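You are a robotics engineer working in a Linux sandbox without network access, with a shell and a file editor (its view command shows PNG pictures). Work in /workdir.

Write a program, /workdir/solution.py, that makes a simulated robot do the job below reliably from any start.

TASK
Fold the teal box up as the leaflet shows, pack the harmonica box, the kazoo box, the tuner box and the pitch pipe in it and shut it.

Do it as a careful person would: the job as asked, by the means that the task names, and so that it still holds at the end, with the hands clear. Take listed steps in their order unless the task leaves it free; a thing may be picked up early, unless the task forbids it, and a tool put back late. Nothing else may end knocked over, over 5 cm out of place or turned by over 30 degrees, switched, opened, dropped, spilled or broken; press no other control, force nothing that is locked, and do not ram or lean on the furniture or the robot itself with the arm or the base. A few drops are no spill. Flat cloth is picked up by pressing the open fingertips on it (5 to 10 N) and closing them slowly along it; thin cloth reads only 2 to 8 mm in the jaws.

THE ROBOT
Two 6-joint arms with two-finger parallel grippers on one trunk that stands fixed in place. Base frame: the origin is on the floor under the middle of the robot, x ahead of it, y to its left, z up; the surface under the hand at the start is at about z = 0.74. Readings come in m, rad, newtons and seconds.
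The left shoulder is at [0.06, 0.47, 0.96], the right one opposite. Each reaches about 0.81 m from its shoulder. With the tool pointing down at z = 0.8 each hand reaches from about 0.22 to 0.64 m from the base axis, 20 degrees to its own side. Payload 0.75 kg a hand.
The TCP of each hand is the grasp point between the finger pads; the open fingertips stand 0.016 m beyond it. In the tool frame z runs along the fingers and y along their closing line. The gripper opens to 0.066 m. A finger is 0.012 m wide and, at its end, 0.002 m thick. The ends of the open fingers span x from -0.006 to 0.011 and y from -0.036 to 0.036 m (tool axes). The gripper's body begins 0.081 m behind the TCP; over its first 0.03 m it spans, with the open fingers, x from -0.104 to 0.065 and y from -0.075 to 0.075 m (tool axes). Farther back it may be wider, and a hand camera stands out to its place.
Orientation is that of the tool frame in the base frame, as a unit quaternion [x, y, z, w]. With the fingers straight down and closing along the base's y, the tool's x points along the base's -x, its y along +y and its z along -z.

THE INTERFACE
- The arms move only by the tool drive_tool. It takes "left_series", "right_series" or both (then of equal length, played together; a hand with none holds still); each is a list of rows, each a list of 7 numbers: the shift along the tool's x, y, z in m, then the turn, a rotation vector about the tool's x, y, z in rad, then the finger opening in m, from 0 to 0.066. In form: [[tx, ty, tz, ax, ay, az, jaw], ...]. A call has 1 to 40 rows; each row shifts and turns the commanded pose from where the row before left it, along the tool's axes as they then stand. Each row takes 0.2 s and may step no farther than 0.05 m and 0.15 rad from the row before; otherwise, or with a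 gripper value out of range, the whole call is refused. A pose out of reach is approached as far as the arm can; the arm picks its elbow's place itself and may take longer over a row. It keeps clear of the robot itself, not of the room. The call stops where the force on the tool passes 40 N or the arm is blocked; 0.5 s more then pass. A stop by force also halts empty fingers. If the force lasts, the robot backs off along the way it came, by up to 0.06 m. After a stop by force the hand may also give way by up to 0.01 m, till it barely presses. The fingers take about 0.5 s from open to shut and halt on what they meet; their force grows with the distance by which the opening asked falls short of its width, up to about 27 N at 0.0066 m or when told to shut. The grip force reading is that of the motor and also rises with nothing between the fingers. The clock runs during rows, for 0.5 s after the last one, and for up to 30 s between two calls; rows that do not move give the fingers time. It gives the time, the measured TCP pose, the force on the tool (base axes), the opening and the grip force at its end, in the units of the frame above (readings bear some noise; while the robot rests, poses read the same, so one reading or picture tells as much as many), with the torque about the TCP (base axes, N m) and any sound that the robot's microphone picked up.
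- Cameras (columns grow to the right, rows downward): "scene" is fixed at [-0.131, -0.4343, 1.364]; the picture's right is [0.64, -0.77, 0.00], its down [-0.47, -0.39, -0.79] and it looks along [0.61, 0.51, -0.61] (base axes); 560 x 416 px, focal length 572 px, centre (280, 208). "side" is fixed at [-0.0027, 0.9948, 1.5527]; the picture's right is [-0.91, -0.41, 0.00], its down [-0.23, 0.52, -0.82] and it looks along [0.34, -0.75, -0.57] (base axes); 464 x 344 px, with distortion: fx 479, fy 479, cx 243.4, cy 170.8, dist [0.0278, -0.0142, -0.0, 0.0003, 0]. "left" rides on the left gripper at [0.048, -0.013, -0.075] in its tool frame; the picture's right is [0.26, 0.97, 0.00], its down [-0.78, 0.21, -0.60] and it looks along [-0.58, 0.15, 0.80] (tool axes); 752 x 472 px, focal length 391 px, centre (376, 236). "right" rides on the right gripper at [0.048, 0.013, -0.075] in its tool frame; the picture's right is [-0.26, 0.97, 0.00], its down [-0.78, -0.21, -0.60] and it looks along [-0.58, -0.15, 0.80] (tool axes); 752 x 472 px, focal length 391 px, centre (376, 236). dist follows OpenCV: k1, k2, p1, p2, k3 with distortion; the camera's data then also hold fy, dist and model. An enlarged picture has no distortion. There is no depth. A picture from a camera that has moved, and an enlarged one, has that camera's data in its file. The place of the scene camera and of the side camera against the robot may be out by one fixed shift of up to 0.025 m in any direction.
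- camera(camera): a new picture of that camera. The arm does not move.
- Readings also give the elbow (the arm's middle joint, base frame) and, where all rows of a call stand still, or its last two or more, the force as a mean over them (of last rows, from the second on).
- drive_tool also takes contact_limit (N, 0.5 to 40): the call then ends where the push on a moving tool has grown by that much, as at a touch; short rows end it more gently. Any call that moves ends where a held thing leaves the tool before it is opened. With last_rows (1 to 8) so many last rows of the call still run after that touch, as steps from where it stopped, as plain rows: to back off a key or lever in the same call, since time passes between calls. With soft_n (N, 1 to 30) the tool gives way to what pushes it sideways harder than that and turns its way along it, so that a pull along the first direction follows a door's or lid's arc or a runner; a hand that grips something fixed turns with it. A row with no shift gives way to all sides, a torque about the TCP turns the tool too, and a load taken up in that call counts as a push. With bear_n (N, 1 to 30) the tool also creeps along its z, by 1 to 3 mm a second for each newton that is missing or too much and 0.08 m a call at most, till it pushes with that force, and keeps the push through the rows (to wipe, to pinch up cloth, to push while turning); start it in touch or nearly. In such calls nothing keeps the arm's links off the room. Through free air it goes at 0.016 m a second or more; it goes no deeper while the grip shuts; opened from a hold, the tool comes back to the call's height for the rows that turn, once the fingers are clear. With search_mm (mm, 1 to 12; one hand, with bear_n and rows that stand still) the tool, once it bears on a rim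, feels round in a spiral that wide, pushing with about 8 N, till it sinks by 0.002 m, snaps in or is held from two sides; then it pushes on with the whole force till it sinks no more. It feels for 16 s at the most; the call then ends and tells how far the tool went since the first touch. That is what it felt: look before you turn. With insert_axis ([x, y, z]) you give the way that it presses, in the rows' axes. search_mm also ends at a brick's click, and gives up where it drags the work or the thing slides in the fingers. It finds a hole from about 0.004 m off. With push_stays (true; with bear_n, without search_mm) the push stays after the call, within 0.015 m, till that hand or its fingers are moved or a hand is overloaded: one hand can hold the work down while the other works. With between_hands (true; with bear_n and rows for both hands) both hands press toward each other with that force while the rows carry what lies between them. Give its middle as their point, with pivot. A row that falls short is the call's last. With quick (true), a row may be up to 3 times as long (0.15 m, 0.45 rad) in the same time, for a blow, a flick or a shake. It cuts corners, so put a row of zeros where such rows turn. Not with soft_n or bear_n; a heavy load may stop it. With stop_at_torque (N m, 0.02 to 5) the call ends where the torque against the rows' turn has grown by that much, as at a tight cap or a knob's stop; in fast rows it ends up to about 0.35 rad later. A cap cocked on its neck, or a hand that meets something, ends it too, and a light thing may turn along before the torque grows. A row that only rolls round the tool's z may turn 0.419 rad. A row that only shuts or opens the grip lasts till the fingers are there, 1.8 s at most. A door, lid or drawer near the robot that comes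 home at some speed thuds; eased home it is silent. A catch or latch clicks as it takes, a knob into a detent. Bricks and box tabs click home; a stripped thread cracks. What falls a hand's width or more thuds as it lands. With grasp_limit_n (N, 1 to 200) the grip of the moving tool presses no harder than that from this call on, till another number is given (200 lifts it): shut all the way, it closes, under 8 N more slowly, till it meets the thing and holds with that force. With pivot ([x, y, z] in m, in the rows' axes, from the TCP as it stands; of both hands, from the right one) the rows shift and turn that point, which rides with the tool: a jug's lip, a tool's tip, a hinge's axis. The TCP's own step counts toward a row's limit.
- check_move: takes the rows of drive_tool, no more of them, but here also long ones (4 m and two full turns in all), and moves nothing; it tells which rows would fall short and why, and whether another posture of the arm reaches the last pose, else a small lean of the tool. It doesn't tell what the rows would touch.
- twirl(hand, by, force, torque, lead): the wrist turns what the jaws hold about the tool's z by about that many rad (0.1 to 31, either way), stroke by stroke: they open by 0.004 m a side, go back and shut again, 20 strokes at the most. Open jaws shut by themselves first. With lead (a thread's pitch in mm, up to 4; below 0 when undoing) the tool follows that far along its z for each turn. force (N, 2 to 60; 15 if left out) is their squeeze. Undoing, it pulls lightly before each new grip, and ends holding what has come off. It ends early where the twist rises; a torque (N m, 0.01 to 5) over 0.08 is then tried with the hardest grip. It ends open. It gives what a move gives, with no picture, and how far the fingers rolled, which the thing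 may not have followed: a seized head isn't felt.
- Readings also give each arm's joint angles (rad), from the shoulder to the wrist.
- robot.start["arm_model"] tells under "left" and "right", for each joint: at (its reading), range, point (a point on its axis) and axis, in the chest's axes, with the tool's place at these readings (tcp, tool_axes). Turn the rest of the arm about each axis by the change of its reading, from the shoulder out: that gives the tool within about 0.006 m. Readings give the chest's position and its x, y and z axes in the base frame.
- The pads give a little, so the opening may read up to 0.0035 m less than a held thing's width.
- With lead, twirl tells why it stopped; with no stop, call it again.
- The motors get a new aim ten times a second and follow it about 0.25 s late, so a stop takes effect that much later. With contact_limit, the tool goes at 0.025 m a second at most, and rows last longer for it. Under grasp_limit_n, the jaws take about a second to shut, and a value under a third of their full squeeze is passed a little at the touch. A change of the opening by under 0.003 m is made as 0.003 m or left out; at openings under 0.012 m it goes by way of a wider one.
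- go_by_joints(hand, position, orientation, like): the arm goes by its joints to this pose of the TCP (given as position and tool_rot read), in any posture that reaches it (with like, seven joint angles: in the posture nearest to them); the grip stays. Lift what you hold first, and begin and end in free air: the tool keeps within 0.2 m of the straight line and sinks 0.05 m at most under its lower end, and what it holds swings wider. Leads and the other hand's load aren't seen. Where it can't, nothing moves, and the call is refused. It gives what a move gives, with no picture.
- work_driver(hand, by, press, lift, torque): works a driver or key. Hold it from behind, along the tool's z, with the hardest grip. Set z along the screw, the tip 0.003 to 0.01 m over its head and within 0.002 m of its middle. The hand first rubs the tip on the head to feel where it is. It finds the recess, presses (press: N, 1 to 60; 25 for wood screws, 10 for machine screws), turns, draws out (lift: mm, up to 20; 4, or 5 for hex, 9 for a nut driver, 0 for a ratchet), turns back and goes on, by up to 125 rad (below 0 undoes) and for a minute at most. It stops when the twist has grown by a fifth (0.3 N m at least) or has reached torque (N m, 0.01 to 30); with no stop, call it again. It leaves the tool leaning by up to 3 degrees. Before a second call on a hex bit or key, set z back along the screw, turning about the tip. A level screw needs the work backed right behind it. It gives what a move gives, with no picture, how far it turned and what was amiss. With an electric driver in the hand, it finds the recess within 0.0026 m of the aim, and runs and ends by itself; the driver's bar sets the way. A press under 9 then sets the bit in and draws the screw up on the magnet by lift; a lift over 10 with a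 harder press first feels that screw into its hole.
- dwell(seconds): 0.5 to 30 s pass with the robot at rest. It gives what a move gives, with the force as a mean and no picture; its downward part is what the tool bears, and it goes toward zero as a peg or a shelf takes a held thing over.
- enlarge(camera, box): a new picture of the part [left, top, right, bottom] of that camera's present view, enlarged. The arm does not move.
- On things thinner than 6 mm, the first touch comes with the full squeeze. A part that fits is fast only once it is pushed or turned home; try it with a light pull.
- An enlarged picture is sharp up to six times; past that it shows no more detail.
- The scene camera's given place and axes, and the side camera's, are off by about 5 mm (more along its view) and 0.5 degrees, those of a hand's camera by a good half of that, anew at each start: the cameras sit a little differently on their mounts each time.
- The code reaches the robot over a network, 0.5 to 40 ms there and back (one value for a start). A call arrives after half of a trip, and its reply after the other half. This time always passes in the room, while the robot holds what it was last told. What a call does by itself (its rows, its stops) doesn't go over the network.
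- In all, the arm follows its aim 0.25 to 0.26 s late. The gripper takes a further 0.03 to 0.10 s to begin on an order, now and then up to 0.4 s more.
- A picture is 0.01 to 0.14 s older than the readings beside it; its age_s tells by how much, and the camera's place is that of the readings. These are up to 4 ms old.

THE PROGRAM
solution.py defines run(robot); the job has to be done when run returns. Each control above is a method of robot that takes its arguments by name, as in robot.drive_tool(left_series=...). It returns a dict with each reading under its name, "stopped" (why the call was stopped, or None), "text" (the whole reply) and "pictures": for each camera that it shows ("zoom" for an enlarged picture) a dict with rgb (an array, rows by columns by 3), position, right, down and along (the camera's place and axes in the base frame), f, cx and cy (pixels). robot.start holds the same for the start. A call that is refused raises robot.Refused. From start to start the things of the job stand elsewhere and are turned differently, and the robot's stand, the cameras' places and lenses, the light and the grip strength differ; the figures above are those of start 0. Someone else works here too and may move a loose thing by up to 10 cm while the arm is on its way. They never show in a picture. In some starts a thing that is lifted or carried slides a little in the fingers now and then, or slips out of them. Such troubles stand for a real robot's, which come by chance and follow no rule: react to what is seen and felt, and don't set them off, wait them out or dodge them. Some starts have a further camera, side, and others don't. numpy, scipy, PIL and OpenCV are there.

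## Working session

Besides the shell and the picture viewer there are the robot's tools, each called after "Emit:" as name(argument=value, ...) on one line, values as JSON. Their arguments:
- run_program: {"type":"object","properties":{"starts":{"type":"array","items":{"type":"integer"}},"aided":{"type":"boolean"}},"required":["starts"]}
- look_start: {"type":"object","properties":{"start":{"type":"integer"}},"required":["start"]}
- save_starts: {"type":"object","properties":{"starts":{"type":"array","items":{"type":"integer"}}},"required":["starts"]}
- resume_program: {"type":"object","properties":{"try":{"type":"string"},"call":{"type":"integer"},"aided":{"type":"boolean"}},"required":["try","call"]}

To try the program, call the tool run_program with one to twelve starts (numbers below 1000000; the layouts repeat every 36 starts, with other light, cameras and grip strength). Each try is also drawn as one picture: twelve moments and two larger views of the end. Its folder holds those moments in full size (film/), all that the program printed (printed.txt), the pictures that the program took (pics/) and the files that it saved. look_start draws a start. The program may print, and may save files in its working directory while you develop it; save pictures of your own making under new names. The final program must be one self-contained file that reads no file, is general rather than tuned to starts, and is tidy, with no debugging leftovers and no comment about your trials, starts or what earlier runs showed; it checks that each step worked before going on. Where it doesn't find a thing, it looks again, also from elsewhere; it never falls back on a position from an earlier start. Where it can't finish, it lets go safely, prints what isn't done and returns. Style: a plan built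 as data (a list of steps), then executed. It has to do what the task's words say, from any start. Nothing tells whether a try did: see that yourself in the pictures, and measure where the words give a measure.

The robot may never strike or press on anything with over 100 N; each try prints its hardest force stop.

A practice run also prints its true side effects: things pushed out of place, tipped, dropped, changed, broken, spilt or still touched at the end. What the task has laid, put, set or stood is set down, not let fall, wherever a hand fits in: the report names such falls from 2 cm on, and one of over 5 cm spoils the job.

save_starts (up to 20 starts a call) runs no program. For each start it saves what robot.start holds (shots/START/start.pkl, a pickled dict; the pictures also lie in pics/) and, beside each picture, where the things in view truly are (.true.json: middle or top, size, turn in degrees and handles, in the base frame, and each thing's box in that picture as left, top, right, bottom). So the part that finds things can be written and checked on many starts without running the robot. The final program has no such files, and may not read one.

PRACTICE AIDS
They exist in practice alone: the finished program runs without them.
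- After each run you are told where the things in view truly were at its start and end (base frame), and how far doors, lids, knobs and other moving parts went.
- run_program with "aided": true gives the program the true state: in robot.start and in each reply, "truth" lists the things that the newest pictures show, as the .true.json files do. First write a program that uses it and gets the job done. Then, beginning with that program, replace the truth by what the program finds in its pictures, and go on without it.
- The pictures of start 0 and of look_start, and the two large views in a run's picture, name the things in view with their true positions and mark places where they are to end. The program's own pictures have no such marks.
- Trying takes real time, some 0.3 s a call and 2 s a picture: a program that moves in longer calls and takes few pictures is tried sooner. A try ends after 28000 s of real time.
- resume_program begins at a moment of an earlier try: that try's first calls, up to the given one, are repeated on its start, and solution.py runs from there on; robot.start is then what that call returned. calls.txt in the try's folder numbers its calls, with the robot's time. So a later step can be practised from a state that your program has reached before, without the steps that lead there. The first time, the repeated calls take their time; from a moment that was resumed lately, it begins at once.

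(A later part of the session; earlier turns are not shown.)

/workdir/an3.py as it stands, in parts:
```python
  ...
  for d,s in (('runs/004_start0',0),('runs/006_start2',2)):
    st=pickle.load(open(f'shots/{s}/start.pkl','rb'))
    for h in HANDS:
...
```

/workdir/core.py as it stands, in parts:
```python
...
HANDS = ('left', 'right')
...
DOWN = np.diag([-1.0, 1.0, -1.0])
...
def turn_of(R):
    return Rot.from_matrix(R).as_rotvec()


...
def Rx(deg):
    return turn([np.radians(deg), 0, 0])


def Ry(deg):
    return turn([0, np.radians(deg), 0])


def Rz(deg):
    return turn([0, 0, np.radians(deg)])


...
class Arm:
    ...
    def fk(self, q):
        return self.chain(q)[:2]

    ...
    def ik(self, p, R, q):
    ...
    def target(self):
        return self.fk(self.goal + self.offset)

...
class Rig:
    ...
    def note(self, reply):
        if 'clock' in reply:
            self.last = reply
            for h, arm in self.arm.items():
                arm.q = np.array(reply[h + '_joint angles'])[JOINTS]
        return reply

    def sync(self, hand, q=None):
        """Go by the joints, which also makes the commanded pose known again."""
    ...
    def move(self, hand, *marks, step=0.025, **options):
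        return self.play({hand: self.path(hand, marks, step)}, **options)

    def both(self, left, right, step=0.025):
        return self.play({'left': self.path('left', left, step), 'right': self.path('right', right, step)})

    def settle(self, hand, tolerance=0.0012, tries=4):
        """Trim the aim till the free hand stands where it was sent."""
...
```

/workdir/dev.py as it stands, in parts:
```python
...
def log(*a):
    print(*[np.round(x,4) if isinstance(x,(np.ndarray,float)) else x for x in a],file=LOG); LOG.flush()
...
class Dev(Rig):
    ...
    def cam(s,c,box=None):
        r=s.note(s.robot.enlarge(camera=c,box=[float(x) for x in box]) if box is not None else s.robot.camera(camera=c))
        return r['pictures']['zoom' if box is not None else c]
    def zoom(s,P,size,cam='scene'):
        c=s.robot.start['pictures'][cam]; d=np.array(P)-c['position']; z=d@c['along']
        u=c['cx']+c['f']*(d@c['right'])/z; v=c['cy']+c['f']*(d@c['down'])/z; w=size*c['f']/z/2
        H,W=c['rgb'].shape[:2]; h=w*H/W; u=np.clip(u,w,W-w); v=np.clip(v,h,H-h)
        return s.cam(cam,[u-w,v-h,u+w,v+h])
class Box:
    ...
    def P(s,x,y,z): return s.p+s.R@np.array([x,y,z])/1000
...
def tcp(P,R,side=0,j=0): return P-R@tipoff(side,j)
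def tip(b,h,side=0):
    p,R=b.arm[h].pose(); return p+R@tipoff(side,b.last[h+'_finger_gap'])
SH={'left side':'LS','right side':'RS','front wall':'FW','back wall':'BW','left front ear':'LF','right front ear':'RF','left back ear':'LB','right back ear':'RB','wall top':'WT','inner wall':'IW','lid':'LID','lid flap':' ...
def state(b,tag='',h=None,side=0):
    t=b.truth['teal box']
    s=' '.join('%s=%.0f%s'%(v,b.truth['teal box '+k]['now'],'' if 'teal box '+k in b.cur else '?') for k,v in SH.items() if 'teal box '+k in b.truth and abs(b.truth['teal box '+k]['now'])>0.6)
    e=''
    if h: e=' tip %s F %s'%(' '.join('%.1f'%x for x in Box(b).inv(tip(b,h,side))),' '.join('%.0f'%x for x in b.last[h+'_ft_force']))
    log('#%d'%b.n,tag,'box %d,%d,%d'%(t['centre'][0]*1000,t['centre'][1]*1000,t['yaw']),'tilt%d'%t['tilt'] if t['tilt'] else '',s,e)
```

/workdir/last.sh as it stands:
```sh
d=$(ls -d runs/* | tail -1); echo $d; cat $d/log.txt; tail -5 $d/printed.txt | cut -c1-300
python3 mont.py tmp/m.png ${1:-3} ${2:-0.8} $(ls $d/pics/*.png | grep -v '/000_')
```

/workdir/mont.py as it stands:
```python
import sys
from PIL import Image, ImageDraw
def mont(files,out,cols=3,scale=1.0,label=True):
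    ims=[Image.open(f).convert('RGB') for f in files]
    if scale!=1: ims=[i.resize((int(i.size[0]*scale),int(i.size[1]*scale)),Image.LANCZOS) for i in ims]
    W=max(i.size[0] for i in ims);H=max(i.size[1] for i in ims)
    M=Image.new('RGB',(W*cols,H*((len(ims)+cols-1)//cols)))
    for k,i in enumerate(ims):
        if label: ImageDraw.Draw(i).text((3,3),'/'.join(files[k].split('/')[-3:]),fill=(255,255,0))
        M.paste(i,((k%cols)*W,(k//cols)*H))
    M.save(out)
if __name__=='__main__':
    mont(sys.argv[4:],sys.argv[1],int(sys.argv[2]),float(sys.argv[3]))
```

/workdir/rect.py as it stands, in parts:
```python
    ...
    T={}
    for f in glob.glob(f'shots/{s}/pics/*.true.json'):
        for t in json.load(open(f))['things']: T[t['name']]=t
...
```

View /workdir/tmp/m.png

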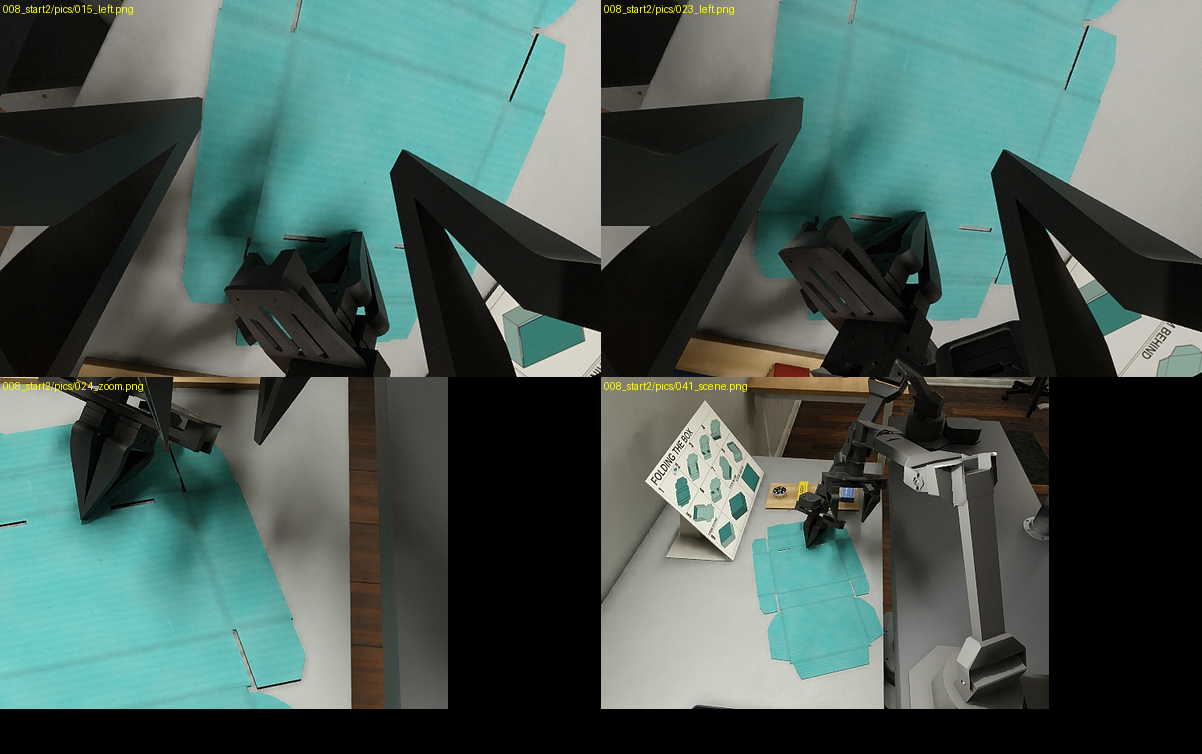

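```bash
cd /workdir; cat > exp.py <<'EOF'
def rowto(a,p,R,j=0.066):
    p0,R0=a; return [float(x) for x in np.r_[R0.T@(np.array(p)-p0),turn_of(R0.T@R),j]]
def chk(b,tag,**seq):
    ser={}
    for h,ms in seq.items():
        a=b.arm[h].aim; rows=[]
        for m in ms: rows.append(rowto(a,*m)); a=(np.array(m[0]),m[1])
        ser[h+'_series']=rows
    try: log(tag,b.robot.check_move(**ser)['text'][:330])
    except Exception as e: log(tag,'ERR',e)
def run(robot):
    b=Dev(robot); B=Box(b)
    for h in HANDS: b.sync(h)
    Rr=Rz(62)@Ry(-42)@DOWN
    Rl=B.R@Ry(-12)@Rx(20)@Rz(-90)@DOWN
    T=lambda x,z,R=Rl:tcp(B.P(x,-20,z),R,-1,0.066)
    chk(b,'left alone',left=[(T(-152,200),Rl),(T(-152,0),Rl)])
    pr=tcp(B.P(-10,-55,3),Rr)
    chk(b,'both',left=[(T(-152,200),Rl),(T(-152,0),Rl)],right=[(pr,Rr,0),(pr,Rr,0)])
    for name,R in (('down',DOWN),('z-90',Rz(-90)@DOWN),('z-180',Rz(-179)@DOWN)):
        for z in (0.76,0.80,0.84):
            chk(b,'slab %s %.2f'%(name,z),left=[([0.4,0.2,0.95],Rz(-60)@DOWN),([0.4,0.2,z],R),([0.1,0.2,z],R)])
    for name,Ra,Rb in (('rail-rail',DOWN,DOWN),('cam-cam',Rz(-90)@DOWN,Rz(90)@DOWN),('cam-rail',Rz(-90)@DOWN,DOWN),('back-back',Rz(90)@DOWN,Rz(-90)@DOWN),('back-rail',Rz(90)@DOWN,DOWN)):
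        chk(b,name,left=[([0.35,0.3,0.8],Ra),([0.35,0.3,0.8],Ra),([0.35,0.0,0.8],Ra)],right=[([0.35,-0.2,0.8],Rb),([0.35,0,0.8],Rb),([0.35,0,0.8],Rb)])
EOF
cat core.py dev.py exp.py > solution.py
```

```text
(no output)
```

Emit:
run_program(starts=[2], aided=true)

```text
start 2: the program ran to its end; ended at 2 s after 18 calls; force stops 0; side effects: none; picture: runs/009_start2/film.png
truly, at the start (base frame, m): teal box middle [0.399, 0.106, 0.741], turned 19.0 degrees; harmonica box middle [0.383, -0.19, 0.759], turned -88.0 degrees; teal box inside top [0.398, 0.107, 0.743], turned 19.0 degrees; kazoo box middle [0.456, -0.186, 0.759], turned -85.0 degrees; tuner box middle [0.309, -0.195, 0.759], turned -91.0 degrees; pitch pipe middle [0.533, -0.181, 0.757], turned -86.0 degrees; goods board middle [0.423, -0.188, 0.744], turned -86.0 degrees; teal box left side middle [0.285, 0.066, 0.741], turned to 0.0 degrees (shut 90.0, open 0.0); teal box left front ear middle [0.318, -0.031, 0.741], turned to -0.0 degrees (shut 90.0, open 0.0); teal box left back ear middle [0.252, 0.161, 0.741], turned to 0.0 degrees (shut 90.0, open 0.0); teal box inner wall middle [0.449, -0.041, 0.741], turned to -0.0 degrees (shut 90.0, open 0.0); teal box front wall middle [0.432, 0.01, 0.741], turned to -0.0 degrees (shut 90.0, open 0.0); teal box wall top middle [0.441, -0.016, 0.741], turned to -0.0 degrees (shut 90.0, open 0.0); teal box back wall middle [0.366, 0.201, 0.741], turned to -0.0 degrees (shut 90.0, open 0.0); teal box left lid wing middle [0.229, 0.258, 0.741], turned to 0.0 degrees (shut 90.0, open 0.0); teal box lid middle [0.334, 0.291, 0.741], turned to 0.0 degrees (shut 90.0, open 0.0)
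truly, at the end (base frame, m): teal box middle [0.399, 0.106, 0.741], turned 19.0 degrees; harmonica box middle [0.383, -0.19, 0.759], turned -88.0 degrees; teal box inside top [0.398, 0.107, 0.743], turned 19.0 degrees; kazoo box middle [0.456, -0.186, 0.759], turned -85.0 degrees; tuner box middle [0.309, -0.195, 0.759], turned -91.0 degrees; pitch pipe middle [0.533, -0.181, 0.757], turned -86.0 degrees; goods board middle [0.423, -0.188, 0.744], turned -86.0 degrees; teal box left side middle [0.285, 0.066, 0.741], turned to 0.0 degrees (shut 90.0, open 0.0); teal box left front ear middle [0.318, -0.031, 0.741], turned to -0.0 degrees (shut 90.0, open 0.0); teal box left back ear middle [0.252, 0.161, 0.741], turned to 0.0 degrees (shut 90.0, open 0.0); teal box inner wall middle [0.449, -0.041, 0.741], turned to -0.0 degrees (shut 90.0, open 0.0); teal box front wall middle [0.432, 0.01, 0.741], turned to -0.0 degrees (shut 90.0, open 0.0); teal box wall top middle [0.441, -0.016, 0.741], turned to -0.0 degrees (shut 90.0, open 0.0); teal box back wall middle [0.366, 0.201, 0.741], turned to -0.0 degrees (shut 90.0, open 0.0); teal box left lid wing middle [0.229, 0.258, 0.741], turned to 0.0 degrees (shut 90.0, open 0.0); teal box lid middle [0.334, 0.291, 0.741], turned to 0.0 degrees (shut 90.0, open 0.0)
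truly, parts that move: teal box left side turns from 90 (shut) to 0 (open) degrees: 0 at the start, 0 to 0 on the way, 0 at the end; teal box left front ear turns from 90 (shut) to 0 (open) degrees: -0 at the start, -0 to -0 on the way, -0 at the end; teal box left back ear turns from 90 (shut) to 0 (open) degrees: 0 at the start, 0 to 0 on the way, 0 at the end; teal box inner wall turns from 90 (shut) to 0 (open) degrees: -0 at the start, -0 to -0 on the way, -0 at the end; teal box front wall turns from 90 (shut) to 0 (open) degrees: -0 at the start, -0 to -0 on the way, -0 at the end; teal box wall top turns from 90 (shut) to 0 (open) degrees: -0 at the start, -0 to -0 on the way, -0 at the end; teal box back wall turns from 90 (shut) to 0 (open) degrees: -0 at the start, -0 to -0 on the way, -0 at the end; teal box left lid wing turns from 90 (shut) to 0 (open) degrees: 0 at the start, 0 to 0 on the way, 0 at the end
```

```bash
cd /workdir; d=$(ls -d runs/* | tail -1); cat $d/log.txt
```

```text
left alone every row is in reach
both left hand would fall short: row 2 (row 2: the arm would meet the other arm; short by 0.189 m and 0.0 rad; another posture of the arm reaches the last pose)
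slab down 0.76 left hand would fall short: row 3 (row 3: the arm would meet the robot's body; short by 0.135 m and 0.0 rad; no clear posture reaches the last pose from here)
slab down 0.80 left hand would fall short: row 3 (row 3: the arm would meet the robot's body; short by 0.096 m and 0.0 rad; no clear posture reaches the last pose from here)
slab down 0.84 left hand would fall short: row 3 (row 3: the arm would meet the robot's body; short by 0.087 m and 0.0 rad; no clear posture reaches the last pose from here)
slab z-90 0.76 left hand would fall short: row 3 (row 3: the arm would meet the robot's body; short by 0.154 m and 0.0 rad; no clear posture reaches the last pose from here)
slab z-90 0.80 left hand would fall short: row 3 (row 3: the arm would meet the robot's body; short by 0.137 m and 0.0 rad; no clear posture reaches the last pose from here)
slab z-90 0.84 left hand would fall short: row 3 (row 3: the arm would meet the robot's body; short by 0.119 m and 0.0 rad; no clear posture reaches the last pose from here)
slab z-180 0.76 left hand would fall short: row 3 (row 3: the arm would meet the robot's body; short by 0.105 m and 0.0 rad; no clear posture reaches the last pose from here)
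slab z-180 0.80 left hand would fall short: row 3 (row 3: the arm would meet the robot's body; short by 0.097 m and 0.0 rad; no clear posture reaches the last pose from here)
slab z-180 0.84 left hand would fall short: row 3 (row 3: the arm would meet the robot's body; short by 0.082 m and 0.0 rad; no clear posture reaches the last pose from here)
rail-rail left hand would fall short: row 3 (row 3: the arm would meet the other arm; short by 0.089 m and 0.0 rad; another posture of the arm reaches the last pose)
cam-cam left hand would fall short: row 3 (row 3: the arm would meet the other arm; short by 0.13 m and 0.0 rad; another posture of the arm reaches the last pose)
cam-rail left hand would fall short: row 3 (row 3: the arm would meet the other arm; short by 0.13 m and 0.0 rad; another posture of the arm reaches the last pose)
back-back left hand would fall short: row 3 (row 3: the arm would meet the other arm; short by 0.082 m and 0.0 rad; another posture of the arm reaches the last pose)
back-rail left hand would fall short: row 3 (row 3: the arm would meet the other arm; short by 0.082 m and 0.0 rad; another posture of the arm reaches the last pose)
```

```bash
cd /workdir
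cat > exp.py <<'EOF'
def run(robot):
    b=Dev(robot); B=Box(b)
    for h in HANDS: b.sync(h)
    Rr=Rz(62)@Ry(-42)@DOWN
    Rl=B.R@Ry(-12)@Rx(-25)@Rz(-90)@DOWN
    b.both([(B.P(-110,80,200),Rl,0.066)],[(B.P(0,-100,150),Rr,0.0)])
    b.move('right',(tcp(B.P(10,-55,18),Rr),)); b.settle('right'); state(b,'above','right')
    b.move('right',(tcp(B.P(10,-55,8),Rr),),(None,None,None,[0,0,-15]),step=0.004); state(b,'hold','right')
    T=lambda x,z,R=Rl:tcp(B.P(x,0,z),R,-1,0.066)
    b.move('left',(T(-152,15),)); state(b,'above','left',-1); b.settle('left'); state(b,'above','left',-1)
    b.move('left',(T(-152,1),),step=0.004); state(b,'down','left',-1)
    b.cam('left')
    for x,z in [(-145,1),(-138,1),(-137,6),(-136,13),(-133,20),(-128,27)]:
        b.move('left',(T(x,z),),step=0.004); state(b,'lift','left',-1)
    b.cam('left'); b.zoom(B.P(-100,0,30),0.35)
    for x in (-115,-98,-85,-75,-66):
        b.move('left',(T(x,32),),step=0.008); state(b,'push','left',-1)
        if x>-100:
            b.move('left',(T(-138,32),),step=0.015); state(b,'  rel','left',-1)
    b.note(robot.dwell(seconds=5)); state(b,'5s')
    b.note(robot.dwell(seconds=20)); state(b,'25s')
    b.cam('scene')
EOF
cat core.py dev.py exp.py > solution.py
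```

```text
(no output)
```

Emit:
run_program(starts=[2], aided=true)

```text
start 2: the program ran to its end; ended at 60 s after 30 calls; force stops 0; side effects: kit box is still touched; picture: runs/010_start2/film.png
truly, at the start (base frame, m): teal box middle [0.399, 0.106, 0.741], turned 19.0 degrees; harmonica box middle [0.383, -0.19, 0.759], turned -88.0 degrees; teal box inside top [0.398, 0.107, 0.743], turned 19.0 degrees; kazoo box middle [0.456, -0.186, 0.759], turned -85.0 degrees; tuner box middle [0.309, -0.195, 0.759], turned -91.0 degrees; pitch pipe middle [0.533, -0.181, 0.757], turned -86.0 degrees; goods board middle [0.423, -0.188, 0.744], turned -86.0 degrees; teal box left side middle [0.285, 0.066, 0.741], turned to 0.0 degrees (shut 90.0, open 0.0); teal box left front ear middle [0.318, -0.031, 0.741], turned to -0.0 degrees (shut 90.0, open 0.0); teal box left back ear middle [0.252, 0.161, 0.741], turned to 0.0 degrees (shut 90.0, open 0.0); teal box inner wall middle [0.449, -0.041, 0.741], turned to -0.0 degrees (shut 90.0, open 0.0); teal box front wall middle [0.432, 0.01, 0.741], turned to -0.0 degrees (shut 90.0, open 0.0); teal box wall top middle [0.441, -0.016, 0.741], turned to -0.0 degrees (shut 90.0, open 0.0); teal box back wall middle [0.366, 0.201, 0.741], turned to -0.0 degrees (shut 90.0, open 0.0); teal box left lid wing middle [0.229, 0.258, 0.741], turned to 0.0 degrees (shut 90.0, open 0.0); teal box lid middle [0.334, 0.291, 0.741], turned to 0.0 degrees (shut 90.0, open 0.0)
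truly, at the end (base frame, m): teal box middle [0.399, 0.106, 0.741], turned 19.0 degrees; harmonica box middle [0.383, -0.19, 0.759], turned -88.0 degrees; teal box inside top [0.398, 0.107, 0.743], turned 19.0 degrees; kazoo box middle [0.456, -0.186, 0.759], turned -85.0 degrees; tuner box middle [0.309, -0.195, 0.759], turned -91.0 degrees; pitch pipe middle [0.533, -0.181, 0.757], turned -86.0 degrees; teal box front wall middle [0.432, 0.01, 0.741], turned to 0.0 degrees (shut 90.0, open 0.0); teal box left side middle [0.285, 0.066, 0.742], turned to 0.5 degrees (shut 90.0, open 0.0); teal box wall top middle [0.44, -0.016, 0.742], turned to -0.0 degrees (shut 90.0, open 0.0); teal box inner wall middle [0.449, -0.041, 0.742], turned to -0.0 degrees (shut 90.0, open 0.0); teal box left back ear middle [0.252, 0.161, 0.742], turned to -0.0 degrees (shut 90.0, open 0.0); teal box left front ear middle [0.318, -0.031, 0.742], turned to 0.0 degrees (shut 90.0, open 0.0); teal box right front ear middle [0.546, 0.048, 0.742], turned to 0.0 degrees (shut 90.0, open 0.0); teal box right side middle [0.513, 0.145, 0.741], turned to 0.0 degrees (shut 90.0, open 0.0); teal box back wall middle [0.366, 0.201, 0.741], turned to 0.0 degrees (shut 90.0, open 0.0); teal box left lid wing middle [0.229, 0.258, 0.741], turned to -0.0 degrees (shut 90.0, open 0.0)
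truly, parts that move: teal box left side turns from 90 (shut) to 0 (open) degrees: 0 at the start, 0 to 0.6 on the way, 0.5 at the end; teal box left front ear turns from 90 (shut) to 0 (open) degrees: -0 at the start, -0 to -0 on the way, 0 at the end; teal box left back ear turns from 90 (shut) to 0 (open) degrees: 0 at the start, 0 to 0 on the way, -0 at the end; teal box inner wall turns from 90 (shut) to 0 (open) degrees: -0 at the start, -0 to -0 on the way, -0 at the end; teal box front wall turns from 90 (shut) to 0 (open) degrees: -0 at the start, -0 to -0 on the way, 0 at the end; teal box wall top turns from 90 (shut) to 0 (open) degrees: -0 at the start, -0 to -0 on the way, -0 at the end; teal box back wall turns from 90 (shut) to 0 (open) degrees: -0 at the start, -0 to -0 on the way, 0 at the end; teal box left lid wing turns from 90 (shut) to 0 (open) degrees: 0 at the start, 0 to 0 on the way, -0 at the end
```

```bash
cd /workdir; sh last.sh 2 0.7
```

```text
runs/010_start2
#4 above box 399,106,19    tip 10.7 -54.8 17.3 F -7 -9 7
#5 hold box 399,106,19    tip 11.8 -54.9 8.6 F 4 1 24
#6 above box 399,106,19    tip -151.9 0.8 17.2 F -3 8 5
#8 above box 399,106,19    tip -152.2 0.1 14.2 F 5 -11 -8
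#9 down box 399,106,19    tip -152.9 0.6 3.8 F -6 11 17
#11 lift box 399,106,19    tip -152.8 -1.4 4.7 F -11 16 17
#12 lift box 399,106,19    tip -151.3 -3.8 4.2 F -12 13 17
#13 lift box 399,106,19    tip -145.9 -3.3 4.3 F 2 -10 -9
#14 lift box 399,106,19    tip -133.4 -0.1 12.7 F 2 -2 -8
#15 lift box 399,106,19    tip -131.8 -1.8 19.8 F 1 -2 -8
#16 lift box 399,106,19    tip -128.2 -2.0 26.5 F 1 -2 -9
#19 push box 399,106,19    tip -115.1 0.1 31.1 F 0 0 -10
#20 push box 399,106,19    tip -96.7 0.1 30.8 F -6 7 4
#21   rel box 399,106,19    tip -137.2 1.3 31.3 F 6 -10 -8
#22 push box 399,106,19    tip -84.2 -1.4 31.0 F -5 8 4
#23   rel box 399,106,19    tip -137.3 1.1 29.8 F 6 -9 -8
#24 push box 399,106,19    tip -73.7 -0.0 30.5 F -7 8 3
#25   rel box 399,106,19    tip -138.6 0.3 30.3 F 6 -10 -7
#26 push box 399,106,19    tip -63.9 -0.2 31.2 F -7 8 3
#27   rel box 399,106,19    tip -136.6 1.3 28.3 F 3 -5 -6
#28 5s box 399,106,19   
#29 25s box 399,106,19   
```

```bash
cd /workdir; cat > exp.py <<'EOF'
def run(robot):
    b=Dev(robot); B=Box(b)
    for h in HANDS: b.sync(h)
    Rr=Rz(62)@Ry(-42)@DOWN
    b.both([(B.P(-90,100,200),Rz(0)@DOWN,0.066),(None,B.R@Rz(90)@DOWN)],[(B.P(0,-100,150),Rr,0.0)])
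    b.move('right',(tcp(B.P(20,-55,18),Rr),)); b.settle('right')
    b.move('right',(tcp(B.P(20,-55,8),Rr),),(None,None,None,[0,0,-15]),step=0.004); state(b,'hold','right')
    for tilt in (12,28):
        Rl=B.R@Ry(-tilt)@Rz(90)@DOWN
        T=lambda x,z,R=Rl,j=0.066:(tcp(B.P(x,-10,z),R,1,j),R,j)
        b.move('left',T(-152,50),T(-152,12)); b.settle('left'); state(b,'above','left',1)
        b.move('left',T(-152,0),step=0.004); state(b,'down','left',1)
        p=b.arm['left'].target()[0]
        for j in (0.056,0.046,0.036):
            b.move('left',(p,Rl,j),(p,Rl,j)); state(b,'close','left',1)
        b.cam('left'); b.zoom(B.P(-140,-10,10),0.15)
        for z in (2,4,6,8,11,15):
            b.move('left',(p+[0,0,z/1000],)); state(b,'lift','left',1)
        b.cam('left')
        if b.truth['teal box left side']['now']>10: break
        b.move('left',(p+[0,0,0.05],Rl,0.066))
    for x in (-128,-115,-98,-85,-75,-66):
        b.move('left',T(x,25 if x<-120 else 32),step=0.008); state(b,'push','left',1)
        if x>-100:
            b.move('left',T(-138,32),step=0.015); state(b,'  rel','left',1)
    b.note(robot.dwell(seconds=5)); state(b,'5s')
    b.note(robot.dwell(seconds=20)); state(b,'25s')
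EOF
cat core.py dev.py exp.py > solution.py
```

```text
(no output)
```

Emit:
run_program(starts=[2], aided=true)

```text
start 2: the program crashed; ended at 14 s after 9 calls; force stops 0; side effects: kit box is still touched; picture: runs/011_start2/film.png
truly, at the start (base frame, m): teal box middle [0.399, 0.106, 0.741], turned 19.0 degrees; harmonica box middle [0.383, -0.19, 0.759], turned -88.0 degrees; teal box inside top [0.398, 0.107, 0.743], turned 19.0 degrees; kazoo box middle [0.456, -0.186, 0.759], turned -85.0 degrees; tuner box middle [0.309, -0.195, 0.759], turned -91.0 degrees; pitch pipe middle [0.533, -0.181, 0.757], turned -86.0 degrees; goods board middle [0.423, -0.188, 0.744], turned -86.0 degrees; teal box left side middle [0.285, 0.066, 0.741], turned to 0.0 degrees (shut 90.0, open 0.0); teal box left front ear middle [0.318, -0.031, 0.741], turned to -0.0 degrees (shut 90.0, open 0.0); teal box left back ear middle [0.252, 0.161, 0.741], turned to 0.0 degrees (shut 90.0, open 0.0); teal box inner wall middle [0.449, -0.041, 0.741], turned to -0.0 degrees (shut 90.0, open 0.0); teal box front wall middle [0.432, 0.01, 0.741], turned to -0.0 degrees (shut 90.0, open 0.0); teal box wall top middle [0.441, -0.016, 0.741], turned to -0.0 degrees (shut 90.0, open 0.0); teal box back wall middle [0.366, 0.201, 0.741], turned to -0.0 degrees (shut 90.0, open 0.0); teal box left lid wing middle [0.229, 0.258, 0.741], turned to 0.0 degrees (shut 90.0, open 0.0); teal box lid middle [0.334, 0.291, 0.741], turned to 0.0 degrees (shut 90.0, open 0.0)
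truly, at the end (base frame, m): teal box middle [0.399, 0.106, 0.741], turned 19.0 degrees; harmonica box middle [0.383, -0.19, 0.759], turned -88.0 degrees; teal box inside top [0.398, 0.107, 0.743], turned 19.0 degrees; kazoo box middle [0.456, -0.186, 0.759], turned -85.0 degrees; tuner box middle [0.309, -0.195, 0.759], turned -91.0 degrees; pitch pipe middle [0.533, -0.181, 0.757], turned -86.0 degrees; teal box front wall middle [0.432, 0.011, 0.741], turned to 0.0 degrees (shut 90.0, open 0.0); teal box wall top middle [0.441, -0.015, 0.741], turned to -0.0 degrees (shut 90.0, open 0.0); teal box inner wall middle [0.45, -0.041, 0.742], turned to -0.0 degrees (shut 90.0, open 0.0); teal box right front ear middle [0.546, 0.049, 0.741], turned to 0.0 degrees (shut 90.0, open 0.0); teal box right side middle [0.513, 0.145, 0.741], turned to 0.0 degrees (shut 90.0, open 0.0); teal box left front ear middle [0.318, -0.03, 0.741], turned to 0.0 degrees (shut 90.0, open 0.0); teal box left side middle [0.285, 0.066, 0.741], turned to 0.0 degrees (shut 90.0, open 0.0); teal box back wall middle [0.366, 0.201, 0.741], turned to -0.0 degrees (shut 90.0, open 0.0); teal box right back ear middle [0.48, 0.24, 0.742], turned to 0.0 degrees (shut 90.0, open 0.0); teal box left back ear middle [0.252, 0.161, 0.742], turned to -0.0 degrees (shut 90.0, open 0.0)
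truly, parts that move: teal box left side turns from 90 (shut) to 0 (open) degrees: 0 at the start, 0 to 0 on the way, 0 at the end; teal box left front ear turns from 90 (shut) to 0 (open) degrees: -0 at the start, -0 to -0 on the way, 0 at the end; teal box left back ear turns from 90 (shut) to 0 (open) degrees: 0 at the start, 0 to 0 on the way, -0 at the end; teal box inner wall turns from 90 (shut) to 0 (open) degrees: -0 at the start, -0 to -0 on the way, -0 at the end; teal box front wall turns from 90 (shut) to 0 (open) degrees: -0 at the start, -0 to -0 on the way, 0 at the end; teal box wall top turns from 90 (shut) to 0 (open) degrees: -0 at the start, -0 to -0 on the way, -0 at the end; teal box back wall turns from 90 (shut) to 0 (open) degrees: -0 at the start, -0 to -0 on the way, -0 at the end; teal box left lid wing turns from 90 (shut) to 0 (open) degrees: 0 at the start, 0 to 0 on the way, 0 at the end
Traceback (most recent call last):
  File "solution.py", line 246, in run
    b.move('left',T(-152,50),T(-152,12)); b.settle('left'); state(b,'above','left',1)
    ~~~~~~^^^^^^^^^^^^^^^^^^^^^^^^^^^^^^
  File "solution.py", line 174, in move
    return self.play({hand: self.path(hand, marks, step)}, **options)
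                            ~~~~~~~~~^^^^^^^^^^^^^^^^^^^
  File "solution.py", line 159, in path
    q = arm.ik(p0 + (p - p0) * u, turn(w * u) @ R0, q + arm.offset) - arm.offset
        ~~~~~~^^^^^^^^^^^^^^^^^^^^^^^^^^^^^^^^^^^^^^^^^^^^^^^^^^^^^
  File "solution.py", line 95, in ik
    raise Unreachable('%s arm: joint at its end %s' % (self.name, q))
<run_path>.Unreachable: left arm: joint at its end [ 1.07451947  0.36894726  1.73673403 -0.13842846  1.01976274  3.04764276]
```

```bash
cd /workdir; sh last.sh 3 0.7
```

```text
runs/011_start2
#9 hold box 399,106,19    tip 20.7 -54.5 7.1 F -7 -10 29
    q = arm.ik(p0 + (p - p0) * u, turn(w * u) @ R0, q + arm.offset) - arm.offset
        ~~~~~~^^^^^^^^^^^^^^^^^^^^^^^^^^^^^^^^^^^^^^^^^^^^^^^^^^^^^
  File "solution.py", line 95, in ik
    raise Unreachable('%s arm: joint at its end %s' % (self.name, q))
<run_path>.Unreachable: left arm: joint at its end [ 1.07451947  0.36894726  1.73673403 -0.13842846  1.01976274  3.04764276]Traceback (most recent call last):
  File "/workdir/mont.py", line 13, in <module>
    mont(sys.argv[4:],sys.argv[1],int(sys.argv[2]),float(sys.argv[3]))
    ~~~~^^^^^^^^^^^^^^^^^^^^^^^^^^^^^^^^^^^^^^^^^^^^^^^^^^^^^^^^^^^^^^
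  File "/workdir/mont.py", line 6, in mont
    W=max(i.size[0] for i in ims);H=max(i.size[1] for i in ims)
ValueError: max() iterable argument is empty
```

View /workdir/tmp/m.png

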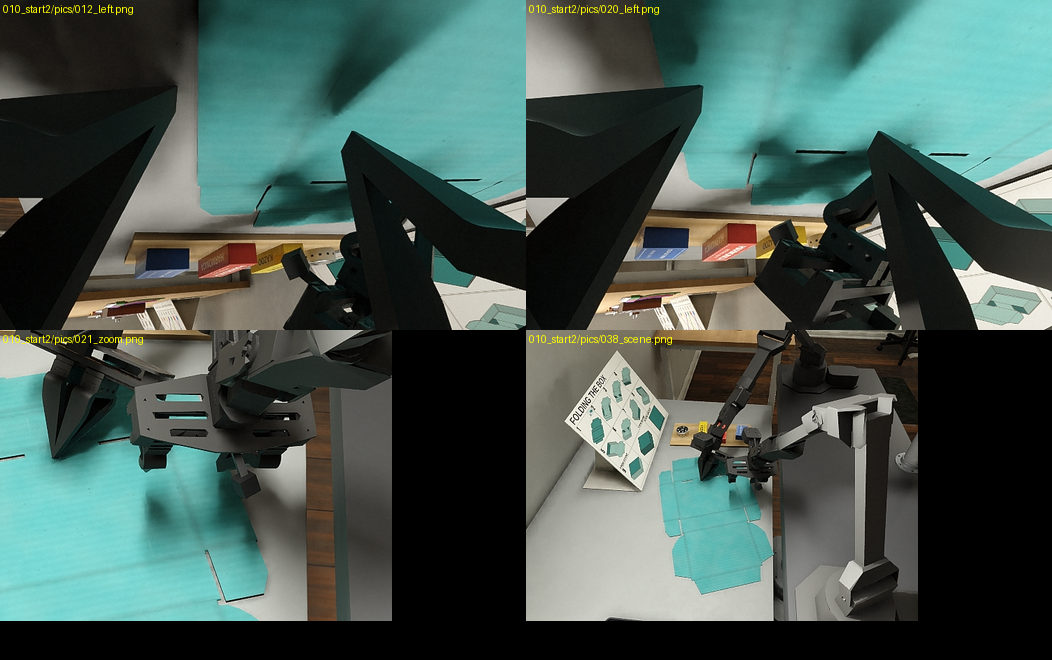

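```bash
cd /workdir; sed -i 's/Rz(0)@DOWN,0.066),(None,B.R@Rz(90)@DOWN)/B.R@Rz(-90)@DOWN,0.066)/; s/Ry(-tilt)@Rz(90)/Ry(-tilt)@Rz(-90)/; s/R,1,j)/R,-1,j)/; s/'"'left',1)/'left',-1)"'/g; s/B.P(20,-55/B.P(35,-55/g; s/B.P(x,-10,z)/B.P(x,-5,z)/' exp.py; cat core.py dev.py exp.py > solution.py
cat > fake.py <<'EOF'
"""Kinematic dry run: python3 fake.py START"""
import pickle,sys,json,glob,os,numpy as np,runpy
from scipy.spatial.transform import Rotation as Rot
s=int(sys.argv[1]); st=pickle.load(open(f'shots/{s}/start.pkl','rb')); T={}
for f in glob.glob(f'shots/{s}/pics/*.true.json'):
    for t in json.load(open(f))['things']: T[t['name']]=t
st['truth']=list(T.values()); os.chdir('tmp'); M=runpy.run_path('../solution.py')
class Fake:
    Refused=RuntimeError
    def __init__(s):
        s.start=st; s.arm={h:M['Arm'](h,st) for h in M['HANDS']}; s.cmd={h:a.fk(a.q0) for h,a in s.arm.items()}; s.r=dict(st); s.r['text']='chest'
    def rep(s):
        for h,a in s.arm.items():
            a.MAX_REACH=0.605; a.limits=a.limits*0+[-9,9]
            a.q=a.ik(*s.cmd[h],a.q); s.r[h+'_joint angles']=np.insert(a.q,2,0)
        return dict(s.r)
    def drive_tool(s,**k):
        for h in s.arm:
            for r in k.get(h+'_series',[]):
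                assert np.linalg.norm(r[:3])<=0.05 and np.linalg.norm(r[3:6])<=0.15 and 0<=r[6]<=0.066,r
                p,R=s.cmd[h]; s.cmd[h]=(p+R@r[:3],R@M['turn'](r[3:6])); s.r[h+'_finger_gap']=r[6]; s.rep()
        return s.rep()
    def go_by_joints(s,hand,position,orientation,like):
        s.cmd[hand]=(np.array(position),Rot.from_quat(orientation).as_matrix()); s.arm[hand].q=np.delete(like,2); return s.rep()
    def dwell(s,seconds): return s.rep()
    def camera(s,camera): return dict(stopped=None,pictures=st['pictures'],truth=st['truth'])
    def enlarge(s,camera,box): return dict(stopped=None,pictures={'zoom':st['pictures'][camera]},truth=st['truth'])
M['run'](Fake()); print('dry run ok')
EOF
python3 fake.py 2 2>&1 | tail -3
```

```text
dry run ok
```

Emit:
run_program(starts=[2], aided=true)

```text
start 2: the program ran to its end; ended at 83 s after 59 calls; force stops 0; side effects: kit box is still touched; picture: runs/012_start2/film.png
truly, at the start (base frame, m): teal box middle [0.399, 0.106, 0.741], turned 19.0 degrees; harmonica box middle [0.383, -0.19, 0.759], turned -88.0 degrees; teal box inside top [0.398, 0.107, 0.743], turned 19.0 degrees; kazoo box middle [0.456, -0.186, 0.759], turned -85.0 degrees; tuner box middle [0.309, -0.195, 0.759], turned -91.0 degrees; pitch pipe middle [0.533, -0.181, 0.757], turned -86.0 degrees; goods board middle [0.423, -0.188, 0.744], turned -86.0 degrees; teal box left side middle [0.285, 0.066, 0.741], turned to 0.0 degrees (shut 90.0, open 0.0); teal box left front ear middle [0.318, -0.031, 0.741], turned to -0.0 degrees (shut 90.0, open 0.0); teal box left back ear middle [0.252, 0.161, 0.741], turned to 0.0 degrees (shut 90.0, open 0.0); teal box inner wall middle [0.449, -0.041, 0.741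], turned to -0.0 degrees (shut 90.0, open 0.0); teal box front wall middle [0.432, 0.01, 0.741], turned to -0.0 degrees (shut 90.0, open 0.0); teal box wall top middle [0.441, -0.016, 0.741], turned to -0.0 degrees (shut 90.0, open 0.0); teal box back wall middle [0.366, 0.201, 0.741], turned to -0.0 degrees (shut 90.0, open 0.0); teal box left lid wing middle [0.229, 0.258, 0.741], turned to 0.0 degrees (shut 90.0, open 0.0); teal box lid middle [0.334, 0.291, 0.741], turned to 0.0 degrees (shut 90.0, open 0.0)
truly, at the end (base frame, m): teal box middle [0.399, 0.107, 0.741], turned 19.0 degrees; harmonica box middle [0.383, -0.19, 0.759], turned -88.0 degrees; teal box inside top [0.399, 0.108, 0.743], turned 19.0 degrees; kazoo box middle [0.456, -0.186, 0.759], turned -85.0 degrees; tuner box middle [0.309, -0.195, 0.759], turned -91.0 degrees; pitch pipe middle [0.533, -0.181, 0.757], turned -86.0 degrees; teal box front wall middle [0.432, 0.012, 0.742], turned to 0.1 degrees (shut 90.0, open 0.0); teal box wall top middle [0.441, -0.014, 0.742], turned to -0.0 degrees (shut 90.0, open 0.0); teal box left side middle [0.285, 0.067, 0.742], turned to 0.6 degrees (shut 90.0, open 0.0); teal box inner wall middle [0.45, -0.04, 0.742], turned to -0.0 degrees (shut 90.0, open 0.0); teal box right front ear middle [0.547, 0.05, 0.742], turned to 0.0 degrees (shut 90.0, open 0.0); teal box right side middle [0.513, 0.146, 0.741], turned to 0.0 degrees (shut 90.0, open 0.0); teal box left front ear middle [0.319, -0.03, 0.742], turned to 0.0 degrees (shut 90.0, open 0.0); teal box left back ear middle [0.252, 0.162, 0.742], turned to -0.0 degrees (shut 90.0, open 0.0); teal box back wall middle [0.366, 0.202, 0.741], turned to 0.0 degrees (shut 90.0, open 0.0); teal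 box right back ear middle [0.48, 0.241, 0.742], turned to 0.0 degrees (shut 90.0, open 0.0)
truly, parts that move: teal box left side turns from 90 (shut) to 0 (open) degrees: 0 at the start, 0 to 1.5 on the way, 0.6 at the end; teal box left front ear turns from 90 (shut) to 0 (open) degrees: -0 at the start, -0 to -0 on the way, 0 at the end; teal box left back ear turns from 90 (shut) to 0 (open) degrees: 0 at the start, 0 to 0 on the way, -0 at the end; teal box inner wall turns from 90 (shut) to 0 (open) degrees: -0 at the start, -0 to -0 on the way, -0 at the end; teal box front wall turns from 90 (shut) to 0 (open) degrees: -0 at the start, -0 to 0.1 on the way, 0.1 at the end; teal box wall top turns from 90 (shut) to 0 (open) degrees: -0 at the start, -0 to -0 on the way, -0 at the end; teal box back wall turns from 90 (shut) to 0 (open) degrees: -0 at the start, -0 to -0 on the way, 0 at the end; teal box left lid wing turns from 90 (shut) to 0 (open) degrees: 0 at the start, 0 to 0 on the way, 0 at the end
```

```bash
cd /workdir; sh last.sh 3 0.7
```

```text
runs/012_start2
#9 hold box 399,106,19    tip 36.4 -54.7 8.2 F -1 -4 29
#14 above box 399,106,19    tip -152.1 -4.2 11.1 F -2 4 -6
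#15 down box 399,106,19    tip -152.8 -3.9 0.5 F -4 7 16
#16 close box 399,106,19    tip -151.2 -4.5 1.1 F -3 4 16
#17 close box 399,106,19    tip -148.8 -4.9 1.1 F -3 1 14
#18 close box 399,106,19    tip -146.0 -5.1 1.2 F -3 3 12
#21 lift box 399,106,19    tip -144.7 -3.1 1.2 F 3 -8 -8
#22 lift box 399,106,19    tip -144.5 -3.1 1.2 F 3 -8 -8
#23 lift box 399,106,19  LS=2  tip -144.3 -3.6 4.4 F 2 -8 -8
#24 lift box 399,106,19    tip -141.0 -2.0 5.4 F 2 -5 -9
#25 lift box 399,106,19    tip -141.1 -1.5 7.7 F 2 -3 -8
#26 lift box 399,106,19    tip -140.2 -1.2 12.4 F -1 -1 -8
#33 above box 399,106,19    tip -151.7 -3.8 28.6 F -3 11 2
#34 down box 399,106,19    tip -151.4 -4.8 22.9 F -2 6 5
#35 close box 399,106,19    tip -146.5 -5.1 25.4 F -1 6 4
#36 close box 399,106,19    tip -141.7 -4.9 26.6 F -2 7 4
#37 close box 399,106,19    tip -137.9 -5.3 29.1 F -1 6 4
#40 lift box 399,106,19    tip -137.6 -4.6 32.4 F 1 -2 -8
#41 lift box 399,106,19    tip -137.5 -4.9 33.9 F 1 -0 -8
#42 lift box 399,106,19    tip -138.1 -5.4 36.9 F 1 -3 -8
#43 lift box 399,106,19    tip -138.2 -4.0 37.4 F -0 -1 -8
#44 lift box 399,106,19    tip -137.9 -4.8 41.1 F 1 -2 -8
#45 lift box 399,106,19    tip -138.0 -4.9 44.8 F 1 -2 -9
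#48 push box 399,106,19    tip -126.1 -3.1 46.2 F -0 -1 5
#49 push box 399,106,19    tip -113.7 -4.8 54.1 F 0 -1 -7
#50 push box 399,106,19    tip -96.3 -8.2 55.1 F 3 -8 -2
#51   rel box 399,106,19    tip -137.7 -3.0 55.4 F 5 -12 -7
#52 push box 399,106,19    tip -87.8 -4.1 55.1 F -5 9 4
#53   rel box 399,106,19    tip -142.2 -3.6 55.9 F 4 -14 -7
#54 push box 399,107,19    tip -92.9 -5.1 54.3 F -6 11 4
#55   rel box 399,107,19    tip -157.9 -4.0 55.3 F 2 -6 -5
#56 push box 399,107,19    tip -88.9 -5.1 55.1 F -6 10 4
#57   rel box 399,107,19    tip -163.4 -5.1 55.8 F 3 -11 -4
#58 5s box 399,107,19   
#59 25s box 399,107,19   
```

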